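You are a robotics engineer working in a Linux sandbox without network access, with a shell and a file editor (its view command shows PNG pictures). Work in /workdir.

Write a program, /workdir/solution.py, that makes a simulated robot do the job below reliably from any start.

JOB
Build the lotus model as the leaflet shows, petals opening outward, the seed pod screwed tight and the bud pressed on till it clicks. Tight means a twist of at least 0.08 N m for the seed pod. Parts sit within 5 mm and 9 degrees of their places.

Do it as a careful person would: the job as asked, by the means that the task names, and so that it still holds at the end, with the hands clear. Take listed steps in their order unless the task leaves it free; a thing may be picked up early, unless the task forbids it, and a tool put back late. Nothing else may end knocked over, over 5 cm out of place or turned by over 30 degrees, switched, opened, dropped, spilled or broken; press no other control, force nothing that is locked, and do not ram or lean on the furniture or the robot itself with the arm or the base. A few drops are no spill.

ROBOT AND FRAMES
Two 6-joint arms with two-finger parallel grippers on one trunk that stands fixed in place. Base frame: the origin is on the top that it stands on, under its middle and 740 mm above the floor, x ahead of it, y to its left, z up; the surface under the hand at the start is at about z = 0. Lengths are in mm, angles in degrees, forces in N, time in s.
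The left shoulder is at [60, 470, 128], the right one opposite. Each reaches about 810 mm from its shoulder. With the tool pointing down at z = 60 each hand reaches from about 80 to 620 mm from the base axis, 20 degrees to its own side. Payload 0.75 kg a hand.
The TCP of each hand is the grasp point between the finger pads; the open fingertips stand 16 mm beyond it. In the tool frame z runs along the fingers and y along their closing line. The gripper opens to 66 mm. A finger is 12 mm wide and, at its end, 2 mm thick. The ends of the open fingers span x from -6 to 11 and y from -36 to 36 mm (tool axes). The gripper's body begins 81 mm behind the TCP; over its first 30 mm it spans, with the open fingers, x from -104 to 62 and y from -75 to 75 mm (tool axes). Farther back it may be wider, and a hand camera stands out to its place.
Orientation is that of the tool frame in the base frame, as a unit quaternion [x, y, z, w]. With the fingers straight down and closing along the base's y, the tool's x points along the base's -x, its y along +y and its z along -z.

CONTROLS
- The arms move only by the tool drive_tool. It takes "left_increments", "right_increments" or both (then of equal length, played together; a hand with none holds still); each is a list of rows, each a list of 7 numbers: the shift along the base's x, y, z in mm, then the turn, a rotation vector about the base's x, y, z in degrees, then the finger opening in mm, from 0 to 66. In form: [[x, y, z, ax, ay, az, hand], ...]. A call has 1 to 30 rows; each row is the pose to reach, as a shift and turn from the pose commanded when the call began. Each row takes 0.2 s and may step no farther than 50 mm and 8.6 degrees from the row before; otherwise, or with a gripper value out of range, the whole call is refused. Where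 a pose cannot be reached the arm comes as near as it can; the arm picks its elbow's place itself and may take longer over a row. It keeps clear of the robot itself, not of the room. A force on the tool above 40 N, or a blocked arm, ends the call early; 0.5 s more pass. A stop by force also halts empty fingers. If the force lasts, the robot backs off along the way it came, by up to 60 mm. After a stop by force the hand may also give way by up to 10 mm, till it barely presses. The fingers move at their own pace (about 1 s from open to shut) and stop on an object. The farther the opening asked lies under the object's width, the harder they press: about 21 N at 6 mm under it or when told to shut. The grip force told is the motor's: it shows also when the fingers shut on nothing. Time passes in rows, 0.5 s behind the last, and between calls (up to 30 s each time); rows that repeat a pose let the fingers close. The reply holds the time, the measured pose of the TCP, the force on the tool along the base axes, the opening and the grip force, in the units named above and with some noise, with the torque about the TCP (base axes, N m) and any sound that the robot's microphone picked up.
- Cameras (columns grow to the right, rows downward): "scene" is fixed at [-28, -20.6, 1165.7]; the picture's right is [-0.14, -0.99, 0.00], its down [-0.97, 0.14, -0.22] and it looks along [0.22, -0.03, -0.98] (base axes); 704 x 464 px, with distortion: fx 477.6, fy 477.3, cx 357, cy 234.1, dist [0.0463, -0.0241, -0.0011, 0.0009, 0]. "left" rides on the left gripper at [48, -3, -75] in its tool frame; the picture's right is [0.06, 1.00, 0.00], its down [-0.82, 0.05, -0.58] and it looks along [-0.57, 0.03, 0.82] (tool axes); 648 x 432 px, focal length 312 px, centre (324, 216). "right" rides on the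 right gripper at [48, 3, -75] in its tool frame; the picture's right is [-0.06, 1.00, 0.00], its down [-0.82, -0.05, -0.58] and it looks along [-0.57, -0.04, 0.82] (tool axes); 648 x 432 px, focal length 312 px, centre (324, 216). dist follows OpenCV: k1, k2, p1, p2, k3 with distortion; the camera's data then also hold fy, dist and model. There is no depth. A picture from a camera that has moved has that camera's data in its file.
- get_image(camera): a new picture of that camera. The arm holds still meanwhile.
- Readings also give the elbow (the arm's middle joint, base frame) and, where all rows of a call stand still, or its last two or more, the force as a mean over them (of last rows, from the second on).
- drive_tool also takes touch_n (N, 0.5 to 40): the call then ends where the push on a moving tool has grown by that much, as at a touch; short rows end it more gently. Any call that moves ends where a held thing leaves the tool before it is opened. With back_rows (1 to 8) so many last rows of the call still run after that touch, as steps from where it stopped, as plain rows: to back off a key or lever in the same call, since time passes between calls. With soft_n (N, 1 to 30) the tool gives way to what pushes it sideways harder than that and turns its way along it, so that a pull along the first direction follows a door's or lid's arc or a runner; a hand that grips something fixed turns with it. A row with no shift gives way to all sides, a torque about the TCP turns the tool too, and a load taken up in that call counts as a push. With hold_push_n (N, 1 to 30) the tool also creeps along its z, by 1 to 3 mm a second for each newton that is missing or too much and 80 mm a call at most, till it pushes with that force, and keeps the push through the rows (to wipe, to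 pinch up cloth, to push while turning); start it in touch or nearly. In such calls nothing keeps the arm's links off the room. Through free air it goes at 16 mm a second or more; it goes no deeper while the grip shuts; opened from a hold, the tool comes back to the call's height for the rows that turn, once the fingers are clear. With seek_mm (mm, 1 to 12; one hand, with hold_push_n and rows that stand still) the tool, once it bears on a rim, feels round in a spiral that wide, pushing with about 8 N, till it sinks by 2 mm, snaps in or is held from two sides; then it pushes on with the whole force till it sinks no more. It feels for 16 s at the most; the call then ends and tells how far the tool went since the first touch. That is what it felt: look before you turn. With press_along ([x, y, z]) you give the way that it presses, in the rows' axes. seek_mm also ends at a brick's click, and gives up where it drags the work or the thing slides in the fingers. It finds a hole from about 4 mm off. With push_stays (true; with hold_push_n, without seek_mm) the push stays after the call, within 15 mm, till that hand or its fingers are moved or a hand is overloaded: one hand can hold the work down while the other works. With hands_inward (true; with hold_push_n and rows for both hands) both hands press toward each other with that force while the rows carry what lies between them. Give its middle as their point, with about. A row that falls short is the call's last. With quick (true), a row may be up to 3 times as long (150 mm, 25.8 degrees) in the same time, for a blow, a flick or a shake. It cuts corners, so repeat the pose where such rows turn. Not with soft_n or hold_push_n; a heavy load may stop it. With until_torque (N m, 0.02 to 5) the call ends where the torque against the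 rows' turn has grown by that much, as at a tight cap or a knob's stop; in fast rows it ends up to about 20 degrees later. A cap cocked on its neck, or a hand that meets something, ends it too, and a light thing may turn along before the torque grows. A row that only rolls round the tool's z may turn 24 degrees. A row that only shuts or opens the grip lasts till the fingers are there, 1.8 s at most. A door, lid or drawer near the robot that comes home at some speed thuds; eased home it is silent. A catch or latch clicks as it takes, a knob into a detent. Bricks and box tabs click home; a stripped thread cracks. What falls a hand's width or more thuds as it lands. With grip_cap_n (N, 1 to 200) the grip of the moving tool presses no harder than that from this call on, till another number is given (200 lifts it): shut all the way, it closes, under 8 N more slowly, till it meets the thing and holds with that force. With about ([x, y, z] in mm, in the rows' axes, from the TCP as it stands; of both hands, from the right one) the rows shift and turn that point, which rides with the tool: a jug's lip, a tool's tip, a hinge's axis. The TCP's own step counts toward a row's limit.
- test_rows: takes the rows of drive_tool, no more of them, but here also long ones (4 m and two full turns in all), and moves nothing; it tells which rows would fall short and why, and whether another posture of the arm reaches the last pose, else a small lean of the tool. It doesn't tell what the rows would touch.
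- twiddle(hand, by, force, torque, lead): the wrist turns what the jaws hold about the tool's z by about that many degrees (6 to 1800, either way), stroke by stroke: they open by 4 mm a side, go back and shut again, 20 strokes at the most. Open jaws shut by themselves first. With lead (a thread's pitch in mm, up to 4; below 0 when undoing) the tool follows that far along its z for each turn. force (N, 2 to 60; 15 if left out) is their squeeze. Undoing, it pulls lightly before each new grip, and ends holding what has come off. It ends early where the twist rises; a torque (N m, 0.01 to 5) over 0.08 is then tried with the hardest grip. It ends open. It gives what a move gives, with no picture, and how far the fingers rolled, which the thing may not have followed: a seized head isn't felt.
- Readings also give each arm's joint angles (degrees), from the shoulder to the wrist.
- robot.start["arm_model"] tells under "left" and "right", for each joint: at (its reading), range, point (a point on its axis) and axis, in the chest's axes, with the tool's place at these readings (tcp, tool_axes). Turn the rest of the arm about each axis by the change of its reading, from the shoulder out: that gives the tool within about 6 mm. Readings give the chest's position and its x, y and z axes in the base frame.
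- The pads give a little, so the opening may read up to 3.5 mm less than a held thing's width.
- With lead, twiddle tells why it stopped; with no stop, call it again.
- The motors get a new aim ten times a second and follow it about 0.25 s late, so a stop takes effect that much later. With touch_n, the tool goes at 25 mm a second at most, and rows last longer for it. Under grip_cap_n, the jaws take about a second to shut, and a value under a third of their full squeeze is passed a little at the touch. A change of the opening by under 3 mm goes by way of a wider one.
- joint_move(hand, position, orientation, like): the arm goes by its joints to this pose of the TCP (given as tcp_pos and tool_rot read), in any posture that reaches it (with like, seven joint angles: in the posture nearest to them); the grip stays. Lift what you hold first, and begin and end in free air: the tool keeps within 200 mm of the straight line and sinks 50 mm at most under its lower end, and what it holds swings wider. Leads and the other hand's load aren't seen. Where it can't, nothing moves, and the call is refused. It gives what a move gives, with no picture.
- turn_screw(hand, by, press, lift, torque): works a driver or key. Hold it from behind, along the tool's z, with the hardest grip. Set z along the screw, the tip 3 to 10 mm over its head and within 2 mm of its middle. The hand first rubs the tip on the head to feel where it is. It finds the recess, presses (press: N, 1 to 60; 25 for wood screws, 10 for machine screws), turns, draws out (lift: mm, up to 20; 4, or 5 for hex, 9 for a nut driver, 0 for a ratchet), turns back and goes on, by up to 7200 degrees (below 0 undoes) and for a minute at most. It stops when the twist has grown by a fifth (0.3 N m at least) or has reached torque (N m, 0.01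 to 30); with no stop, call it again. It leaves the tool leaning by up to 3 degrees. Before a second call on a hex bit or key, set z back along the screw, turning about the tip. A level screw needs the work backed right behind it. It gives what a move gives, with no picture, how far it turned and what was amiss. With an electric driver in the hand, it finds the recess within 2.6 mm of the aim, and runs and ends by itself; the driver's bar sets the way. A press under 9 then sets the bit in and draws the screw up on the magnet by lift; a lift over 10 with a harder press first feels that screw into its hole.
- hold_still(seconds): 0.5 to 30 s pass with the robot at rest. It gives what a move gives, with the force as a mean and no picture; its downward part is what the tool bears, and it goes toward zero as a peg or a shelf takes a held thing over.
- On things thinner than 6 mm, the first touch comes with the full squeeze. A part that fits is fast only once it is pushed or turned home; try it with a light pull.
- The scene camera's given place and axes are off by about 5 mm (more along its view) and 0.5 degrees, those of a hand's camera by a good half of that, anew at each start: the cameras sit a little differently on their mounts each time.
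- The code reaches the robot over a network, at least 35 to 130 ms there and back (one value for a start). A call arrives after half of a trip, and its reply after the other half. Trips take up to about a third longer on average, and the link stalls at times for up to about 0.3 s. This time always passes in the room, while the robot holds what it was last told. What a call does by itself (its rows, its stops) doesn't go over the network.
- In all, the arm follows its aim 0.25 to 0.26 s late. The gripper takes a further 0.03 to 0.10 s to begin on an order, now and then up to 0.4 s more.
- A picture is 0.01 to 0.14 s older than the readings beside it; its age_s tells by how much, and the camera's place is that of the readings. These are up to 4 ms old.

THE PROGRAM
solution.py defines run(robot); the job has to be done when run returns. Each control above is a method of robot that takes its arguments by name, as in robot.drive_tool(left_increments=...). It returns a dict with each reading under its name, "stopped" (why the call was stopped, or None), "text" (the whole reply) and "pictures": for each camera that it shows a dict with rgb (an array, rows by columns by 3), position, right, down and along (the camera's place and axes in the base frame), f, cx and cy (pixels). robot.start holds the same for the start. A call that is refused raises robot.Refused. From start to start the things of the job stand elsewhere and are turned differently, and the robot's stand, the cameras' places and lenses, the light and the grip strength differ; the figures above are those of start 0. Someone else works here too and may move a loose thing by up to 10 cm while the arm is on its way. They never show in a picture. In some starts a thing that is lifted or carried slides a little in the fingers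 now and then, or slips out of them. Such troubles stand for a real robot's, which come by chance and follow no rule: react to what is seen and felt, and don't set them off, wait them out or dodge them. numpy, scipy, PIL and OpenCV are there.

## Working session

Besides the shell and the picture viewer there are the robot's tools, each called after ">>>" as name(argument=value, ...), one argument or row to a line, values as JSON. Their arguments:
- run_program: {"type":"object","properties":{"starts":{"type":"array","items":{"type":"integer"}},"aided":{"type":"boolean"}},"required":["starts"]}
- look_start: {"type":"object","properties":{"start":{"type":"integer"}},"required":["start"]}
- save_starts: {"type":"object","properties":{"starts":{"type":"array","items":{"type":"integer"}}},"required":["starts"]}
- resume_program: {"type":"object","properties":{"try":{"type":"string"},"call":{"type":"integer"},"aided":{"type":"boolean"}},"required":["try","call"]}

Start 0 reads:
time: 0.0
left_tcp_pos: [395.7, 471.0, 204.5]
left_tool_rot: [0.0, 1.0, 0.0, -0.005]
left_contact_force: [1.0, 0.5, 0.0]
left_wrist_torque: [0.03, -0.02, -0.02]
left_opening: 65.9
left_gripper_force: 0.0
left_joint angles: [-0.1, -3.9, 0.0, 99.0, 0.0, 85.4, -0.2]
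left_elbow: [101.3, 470.6, 431.7]
right_tcp_pos: [328.9, -419.9, 303.9]
right_tool_rot: [-0.002, 1.0, 0.001, -0.004]
right_contact_force: [-0.6, 0.4, -0.8]
right_wrist_torque: [-0.01, -0.02, 0.02]
right_opening: 66.0
right_gripper_force: 0.1
right_joint angles: [10.5, -14.3, 0.0, 90.8, 0.1, 104.0, 10.3]
right_elbow: [44.7, -472.7, 431.9]
chest position: [0.1, 0.1, 127.9]
chest axes: [[1.0, 0.0004, 0.0], [-0.0004, 1.0, 0.0], [0.0, 0.0, 1.0]]
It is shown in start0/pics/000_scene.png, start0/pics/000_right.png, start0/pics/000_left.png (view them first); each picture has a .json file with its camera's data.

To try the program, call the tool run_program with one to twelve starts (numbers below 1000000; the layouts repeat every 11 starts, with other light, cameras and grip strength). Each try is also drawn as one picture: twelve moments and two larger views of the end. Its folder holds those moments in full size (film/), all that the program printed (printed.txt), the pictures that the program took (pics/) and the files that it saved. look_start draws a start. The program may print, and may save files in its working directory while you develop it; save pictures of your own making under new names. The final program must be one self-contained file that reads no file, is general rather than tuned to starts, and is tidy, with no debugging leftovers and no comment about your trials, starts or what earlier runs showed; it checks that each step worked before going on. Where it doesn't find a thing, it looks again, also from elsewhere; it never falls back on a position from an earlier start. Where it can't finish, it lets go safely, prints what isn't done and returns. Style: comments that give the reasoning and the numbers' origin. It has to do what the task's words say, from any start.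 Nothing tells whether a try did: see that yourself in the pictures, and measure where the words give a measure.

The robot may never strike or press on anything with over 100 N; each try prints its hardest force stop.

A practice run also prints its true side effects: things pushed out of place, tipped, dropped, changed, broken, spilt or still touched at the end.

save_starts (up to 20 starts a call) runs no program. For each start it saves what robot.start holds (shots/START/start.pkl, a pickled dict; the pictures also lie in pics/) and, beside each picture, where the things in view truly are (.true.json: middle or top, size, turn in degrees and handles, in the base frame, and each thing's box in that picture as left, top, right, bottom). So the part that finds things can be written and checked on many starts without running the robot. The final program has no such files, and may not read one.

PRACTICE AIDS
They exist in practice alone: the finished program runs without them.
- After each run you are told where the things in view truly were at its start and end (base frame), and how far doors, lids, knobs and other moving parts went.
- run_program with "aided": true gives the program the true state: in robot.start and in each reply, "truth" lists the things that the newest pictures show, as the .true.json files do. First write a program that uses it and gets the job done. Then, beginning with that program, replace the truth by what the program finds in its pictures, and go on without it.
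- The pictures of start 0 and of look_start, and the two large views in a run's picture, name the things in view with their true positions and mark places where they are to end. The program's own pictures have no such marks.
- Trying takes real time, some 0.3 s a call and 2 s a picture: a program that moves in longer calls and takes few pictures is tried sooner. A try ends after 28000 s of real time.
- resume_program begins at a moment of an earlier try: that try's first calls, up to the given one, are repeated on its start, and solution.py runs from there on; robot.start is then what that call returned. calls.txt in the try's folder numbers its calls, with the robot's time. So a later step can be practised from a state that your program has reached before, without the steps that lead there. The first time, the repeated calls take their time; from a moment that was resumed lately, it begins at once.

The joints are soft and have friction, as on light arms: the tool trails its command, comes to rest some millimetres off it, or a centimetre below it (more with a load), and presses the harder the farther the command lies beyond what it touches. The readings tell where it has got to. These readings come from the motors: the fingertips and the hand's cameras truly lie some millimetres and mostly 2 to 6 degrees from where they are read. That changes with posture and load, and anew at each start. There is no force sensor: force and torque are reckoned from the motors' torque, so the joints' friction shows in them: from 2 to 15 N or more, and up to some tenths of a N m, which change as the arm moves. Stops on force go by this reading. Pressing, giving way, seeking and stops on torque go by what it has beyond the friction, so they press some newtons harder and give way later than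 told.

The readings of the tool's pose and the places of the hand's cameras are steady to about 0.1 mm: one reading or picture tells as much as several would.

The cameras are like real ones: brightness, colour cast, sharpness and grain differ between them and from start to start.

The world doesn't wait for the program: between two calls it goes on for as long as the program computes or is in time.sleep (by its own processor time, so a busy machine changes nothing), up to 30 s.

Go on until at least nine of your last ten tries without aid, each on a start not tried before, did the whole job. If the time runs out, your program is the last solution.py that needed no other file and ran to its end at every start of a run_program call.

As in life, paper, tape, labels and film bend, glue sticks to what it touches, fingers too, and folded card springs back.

```bash
cd /workdir; ls -laR . | head -60; for f in start0/pics/*.json; do echo $f; cat $f; echo; done
```

```text
.:
total 16
drwxr-xr-x  4 agent agent 4096 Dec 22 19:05 .
drwxr-xr-x 22 root  root  4096 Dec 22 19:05 ..
drwxr-xr-x  2 agent agent 4096 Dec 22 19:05 pics
drwxr-xr-x  3 agent agent 4096 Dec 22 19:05 start0

./pics:
total 8
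drwxr-xr-x 2 agent agent 4096 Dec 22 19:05 .
drwxr-xr-x 4 agent agent 4096 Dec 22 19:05 ..

./start0:
total 12
drwxr-xr-x 3 agent agent 4096 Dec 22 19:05 .
drwxr-xr-x 4 agent agent 4096 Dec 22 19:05 ..
drwxr-xr-x 2 agent agent 4096 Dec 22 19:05 pics

./start0/pics:
total 1052
drwxr-xr-x 2 agent agent   4096 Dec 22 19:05 .
drwxr-xr-x 3 agent agent   4096 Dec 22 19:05 ..
-rw-r--r-- 1 agent agent    195 Jan  1  1970 000_left.json
-rw-r--r-- 1 agent agent 297785 Jan  1  1970 000_left.png
-rw-r--r-- 1 agent agent    197 Jan  1  1970 000_right.json
-rw-r--r-- 1 agent agent 332360 Jan  1  1970 000_right.png
-rw-r--r-- 1 agent agent    276 Jan  1  1970 000_scene.json
-rw-r--r-- 1 agent agent 418657 Jan  1  1970 000_scene.png
start0/pics/000_left.json
{"position": [348.2, 468.2, 279.7], "right": [-0.0598, 0.9982, 0.0011], "down": [0.8217, 0.0486, 0.5678], "along": [0.5667, 0.0349, -0.8231], "f": 312.3, "cx": 324.0, "cy": 216.0, "age_s": 0.113}
start0/pics/000_right.json
{"position": [282.0, -417.9, 379.9], "right": [0.0569, 0.9984, 0.0007], "down": [0.8211, -0.0473, 0.5688], "along": [0.5679, -0.0318, -0.8224], "f": 312.3, "cx": 324.0, "cy": 216.0, "age_s": 0.091}
start0/pics/000_scene.json
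{"position": [-28.0, -20.6, 1165.7], "right": [-0.1388, -0.9903, 0.0], "down": [-0.9659, 0.1354, -0.2207], "along": [0.2186, -0.0306, -0.9753], "f": 477.6, "cx": 357.0, "cy": 234.1, "fy": 477.3, "dist": [0.0463, -0.0241, -0.0011, 0.0009, 0], "model": "radial", "age_s": 0.104}
```

View /workdir/start0/pics/000_scene.png

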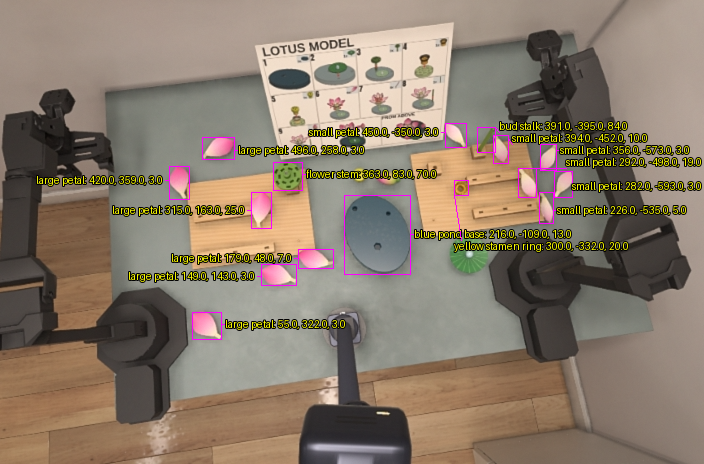

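View /workdir/start0/pics/000_right.png

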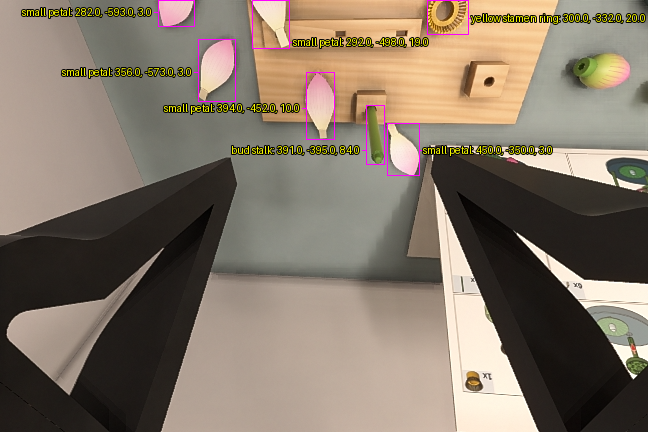

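View /workdir/start0/pics/000_left.png

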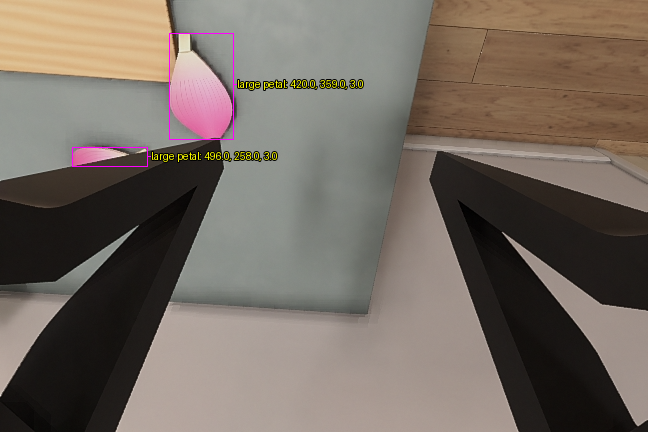

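>>> save_starts(
  starts=[0,1,2,3,4,5,6,7,8,9,10],
)

```text
shots/0: start.pkl, pics/000_scene.true.json, pics/000_right.true.json, pics/000_left.true.json
shots/1: start.pkl, pics/000_scene.true.json, pics/000_right.true.json, pics/000_left.true.json
shots/2: start.pkl, pics/000_scene.true.json, pics/000_right.true.json, pics/000_left.true.json
shots/3: start.pkl, pics/000_scene.true.json, pics/000_right.true.json, pics/000_left.true.json
shots/4: start.pkl, pics/000_scene.true.json, pics/000_right.true.json, pics/000_left.true.json
shots/5: start.pkl, pics/000_scene.true.json, pics/000_right.true.json, pics/000_left.true.json
shots/6: start.pkl, pics/000_scene.true.json, pics/000_right.true.json, pics/000_left.true.json
shots/7: start.pkl, pics/000_scene.true.json, pics/000_right.true.json, pics/000_left.true.json
shots/8: start.pkl, pics/000_scene.true.json, pics/000_right.true.json, pics/000_left.true.json
shots/9: start.pkl, pics/000_scene.true.json, pics/000_right.true.json, pics/000_left.true.json
shots/10: start.pkl, pics/000_scene.true.json, pics/000_right.true.json, pics/000_left.true.json
```

```bash
cd /workdir; nproc; free -g; python3 -c "import cv2, numpy, scipy, PIL; print(cv2.__version__, numpy.__version__, scipy.__version__, PIL.__version__)"; python3 --version; pip list 2>/dev/null
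```

```text
2
               total        used        free      shared  buff/cache   available
Mem:               3           0           3           0           0           3
Swap:              0           0           0
4.12.0 2.3.5 1.16.1 12.3.0
Python 3.13.15
```

```bash
cd /workdir; ls -R shots/0; cat shots/0/pics/000_scene.true.json; echo; python3 -c "
import pickle
d=pickle.load(open('shots/0/start.pkl','rb'))
for k,v in d.items():
    if k=='pictures':
        for c,p in v.items(): print(c,{a:(b if a!='rgb' else b.shape) for a,b in p.items()})
    else: print(k,v)
"
```

```text
shots/0:
pics
start.pkl

shots/0/pics:
000_left.json
000_left.png
000_left.true.json
000_right.json
000_right.png
000_right.true.json
000_scene.json
000_scene.png
000_scene.true.json
{"time_s": 0.0, "things": [{"name": "blue pond base", "centre": [216.0, -109.0, 13.0], "size": [200.0, 152.0, 26.0], "yaw": 16.0, "tilt": 0, "foot_top_z": [0.0, 26.0], "box": [344, 195, 410, 274]}, {"name": "flower stem", "centre": [363.0, 83.0, 70.0], "size": [65.0, 65.0, 116.0], "yaw": -90.0, "tilt": 0, "foot_top_z": [12.0, 128.0], "box": [273, 162, 302, 190]}, {"name": "large petal", "centre": [179.0, 48.0, 7.0], "size": [65.0, 50.0, 61.0], "yaw": 43.0, "tilt": 48, "foot_top_z": [-43.0, 58.0], "box": [298, 249, 333, 268]}, {"name": "large petal", "centre": [496.0, 258.0, 3.0], "size": [65.0, 50.0, 61.0], "yaw": -68.0, "tilt": 42, "foot_top_z": [-42.0, 47.0], "box": [202, 137, 234, 159]}, {"name": "large petal", "centre": [315.0, 163.0, 25.0], "size": [65.0, 50.0, 61.0], "yaw": -19.0, "tilt": 35, "foot_top_z": [-20.0, 71.0], "box": [251, 192, 271, 228]}, {"name": "large petal", "centre": [420.0, 359.0, 3.0], "size": [65.0, 50.0, 61.0], "yaw": 1.0, "tilt": 43, "foot_top_z": [-44.0, 51.0], "box": [169, 166,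 189, 199]}, {"name": "large petal", "centre": [55.0, 322.0, 3.0], "size": [65.0, 50.0, 61.0], "yaw": 43.0, "tilt": 42, "foot_top_z": [-42.0, 47.0], "box": [192, 312, 221, 339]}, {"name": "large petal", "centre": [149.0, 143.0, 3.0], "size": [65.0, 50.0, 61.0], "yaw": 65.0, "tilt": 42, "foot_top_z": [-42.0, 47.0], "box": [261, 264, 296, 285]}, {"name": "small petal", "centre": [394.0, -452.0, 10.0], "size": [31.0, 33.0, 74.0], "yaw": -171.0, "tilt": 61, "foot_top_z": [-22.0, 43.0], "box": [493, 135, 508, 163]}, {"name": "small petal", "centre": [450.0, -350.0, 3.0], "size": [31.0, 33.0, 74.0], "yaw": 29.0, "tilt": 67, "foot_top_z": [-25.0, 32.0], "box": [445, 123, 466, 147]}, {"name": "small petal", "centre": [226.0, -535.0, 5.0], "size": [31.0, 33.0, 74.0], "yaw": 142.0, "tilt": 68, "foot_top_z": [-28.0, 38.0], "box": [539, 192, 553, 223]}, {"name": "small petal", "centre": [292.0, -498.0, 19.0], "size": [31.0, 33.0, 74.0], "yaw": -112.0, "tilt": 84, "foot_top_z": [-2.0, 41.0], "box": [518, 168, 536, 197]}, {"name": "small petal", "centre": [282.0, -593.0, 3.0], "size": [31.0, 33.0, 74.0], "yaw": -42.0, "tilt": 67, "foot_top_z": [-25.0, 32.0], "box": [554, 171, 572, 197]}, {"name": "small petal", "centre": [356.0, -573.0, 3.0], "size": [31.0, 33.0, 74.0], "yaw": 142.0, "tilt": 67, "foot_top_z": [-25.0, 32.0], "box": [540, 144, 556, 170]}, {"name": "yellow stamen ring", "centre": [300.0, -332.0, 20.0], "size": [36.0, 36.0, 24.0], "yaw": 25.0, "tilt": 0, "foot_top_z": [8.0, 32.0], "box": [454, 180, 468, 195]}, {"name": "bud stalk", "centre": [391.0, -395.0, 84.0], "size": [10.0, 10.0, 143.0], "yaw": -90.0, "tilt": 0, "foot_top_z": [12.0, 155.0], "box": [477, 127, 495, 152]}]}
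stopped None
text time: 0.0
left_tcp_pos: [395.7, 471.0, 204.5]
left_tool_rot: [0.0, 1.0, 0.0, -0.005]
left_contact_force: [1.0, 0.5, 0.0]
left_wrist_torque: [0.03, -0.02, -0.02]
left_opening: 65.9
left_gripper_force: 0.0
left_joint angles: [-0.1, -3.9, 0.0, 99.0, 0.0, 85.4, -0.2]
left_elbow: [101.3, 470.6, 431.7]
right_tcp_pos: [328.9, -419.9, 303.9]
right_tool_rot: [-0.002, 1.0, 0.001, -0.004]
right_contact_force: [-0.6, 0.4, -0.8]
right_wrist_torque: [-0.01, -0.02, 0.02]
right_opening: 66.0
right_gripper_force: 0.1
right_joint angles: [10.5, -14.3, 0.0, 90.8, 0.1, 104.0, 10.3]
right_elbow: [44.7, -472.7, 431.9]
chest position: [0.1, 0.1, 127.9]
chest axes: [[1.0, 0.0004, 0.0], [-0.0004, 1.0, 0.0], [0.0, 0.0, 1.0]]
time 0.0
left_tcp_pos [395.7, 471.0, 204.5]
left_tool_rot [0.0, 1.0, 0.0, -0.005]
left_contact_force [1.0, 0.5, 0.0]
left_wrist_torque [0.03, -0.02, -0.02]
left_opening 65.9
left_gripper_force 0.0
left_joint angles [-0.1, -3.9, 0.0, 99.0, 0.0, 85.4, -0.2]
left_elbow [101.3, 470.6, 431.7]
right_tcp_pos [328.9, -419.9, 303.9]
right_tool_rot [-0.002, 1.0, 0.001, -0.004]
right_contact_force [-0.6, 0.4, -0.8]
right_wrist_torque [-0.01, -0.02, 0.02]
right_opening 66.0
right_gripper_force 0.1
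right_joint angles [10.5, -14.3, 0.0, 90.8, 0.1, 104.0, 10.3]
right_elbow [44.7, -472.7, 431.9]
chest position [0.1, 0.1, 127.9]
chest axes [[1.0, 0.0004, 0.0], [-0.0004, 1.0, 0.0], [0.0, 0.0, 1.0]]
scene {'position': array([ -28. ,  -20.6, 1165.7]), 'right': array([-0.1388, -0.9903,  0.    ]), 'down': array([-0.9659,  0.1354, -0.2207]), 'along': array([ 0.2186, -0.0306, -0.9753]), 'f': 477.6, 'cx': 357.0, 'cy': 234.1, 'fy': 477.3, 'dist': array([ 0.0463, -0.0241, -0.0011,  0.0009,  0.    ]), 'model': 'radial', 'age_s': 0.104, 'rgb': (464, 704, 3)}
right {'position': array([ 282. , -417.9,  379.9]), 'right': array([5.690e-02, 9.984e-01, 7.000e-04]), 'down': array([ 0.8211, -0.0473,  0.5688]), 'along': array([ 0.5679, -0.0318, -0.8224]), 'f': 312.3, 'cx': 324.0, 'cy': 216.0, 'age_s': 0.091, 'rgb': (432, 648, 3)}
left {'position': array([348.2, 468.2, 279.7]), 'right': array([-0.0598,  0.9982,  0.0011]), 'down': array([0.8217, 0.0486, 0.5678]), 'along': array([ 0.5667,  0.0349, -0.8231]), 'f': 312.3, 'cx': 324.0, 'cy': 216.0, 'age_s': 0.113, 'rgb': (432, 648, 3)}
arm_model {'left': {'at': [-0.13, -3.87, 0.0, 99.05, -0.02, 85.42, -0.19], 'range': [[-175.0, 175.0], [-104.0, 70.0], [0.0, 0.0], [2.0, 178.0], [-175.0, 175.0], [-105.0, 126.0], [-175.0, 175.0]], 'point': [[60.0, 470.0, -48.0], [60.0, 470.0, 0.0], [60.0, 470.0, 0.0], [99.2, 470.1, 303.4], [298.4, 470.6, 285.3], [398.0, 470.8, 276.3], [396.9, 470.8, 171.5]], 'axis': [[0.0, 0.0, -1.0], [-0.0023, 1.0, 0.0], [0.0, 0.0, 0.0], [-0.0023, 1.0, 0.0], [-0.9959, -0.0023, 0.0903], [-0.0023, 1.0, 0.0004], [0.0104, -0.0004, 0.9999]], 'slides': [False, False, False, False, False, False, False], 'tcp': [395.9, 470.9, 76.5], 'tool_axes': [[-1.0, 0.0002, 0.0096], [0.0002, 1.0, 0.0004], [-0.0096, 0.0004, -1.0]]}, 'right': {'at': [10.46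, -14.33, 0.0, 90.79, 0.15, 104.04, 10.29], 'range': [[-175.0, 175.0], [-104.0, 70.0], [0.0, 0.0], [2.0, 178.0], [-175.0, 175.0], [-105.0, 126.0], [-175.0, 175.0]], 'point': [[60.0, -470.0, -48.0], [60.0, -470.0, 0.0], [60.0, -470.0, 0.0], [43.7, -473.0, 305.4], [234.9, -437.7, 352.3], [330.5, -420.1, 375.7], [329.6, -420.0, 270.9]], 'axis': [[0.0, 0.0, 1.0], [-0.1815, 0.9834, 0.0], [0.0, 0.0, 0.0], [-0.1815, 0.9834, 0.0], [0.9561, 0.1765, 0.2341], [-0.1821, 0.9833, 0.0025], [-0.009, 0.0009, -1.0]], 'slides': [False, False, False, False, False, False, False], 'tcp': [328.8, -419.9, 175.9], 'tool_axes': [[-1.0, -0.0027, 0.0082], [-0.0027, 1.0, 0.0009], [-0.0082, 0.0009, -1.0]]}}
```

View /workdir/shots/0/pics/000_scene.png

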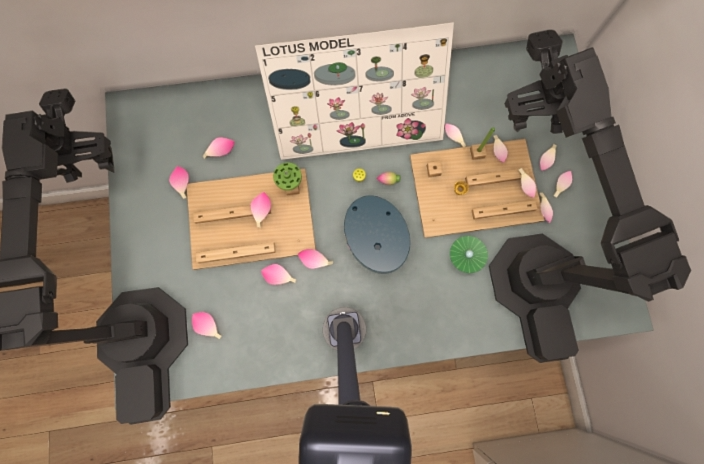

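```bash
cd /workdir; mkdir -p v; python3 -c "
from PIL import Image
for k in range(3):
    ids=[i for i in range(k*4,min(11,k*4+4))]
    M=Image.new('RGB',(2*1000,2*600))
    for j,i in enumerate(ids):
        im=Image.open(f'shots/{i}/pics/000_scene.png').crop((90,10,640,340)).resize((1000,600),Image.LANCZOS)
        M.paste(im,((j%2)*1000,(j//2)*600))
    M.save(f'v/m{k}.png')
im=Image.open('shots/0/pics/000_scene.png').crop((245,15,465,165)).resize((1320,900),Image.LANCZOS); im.save('v/leaf0.png')
"
```

```text
(no output)
```

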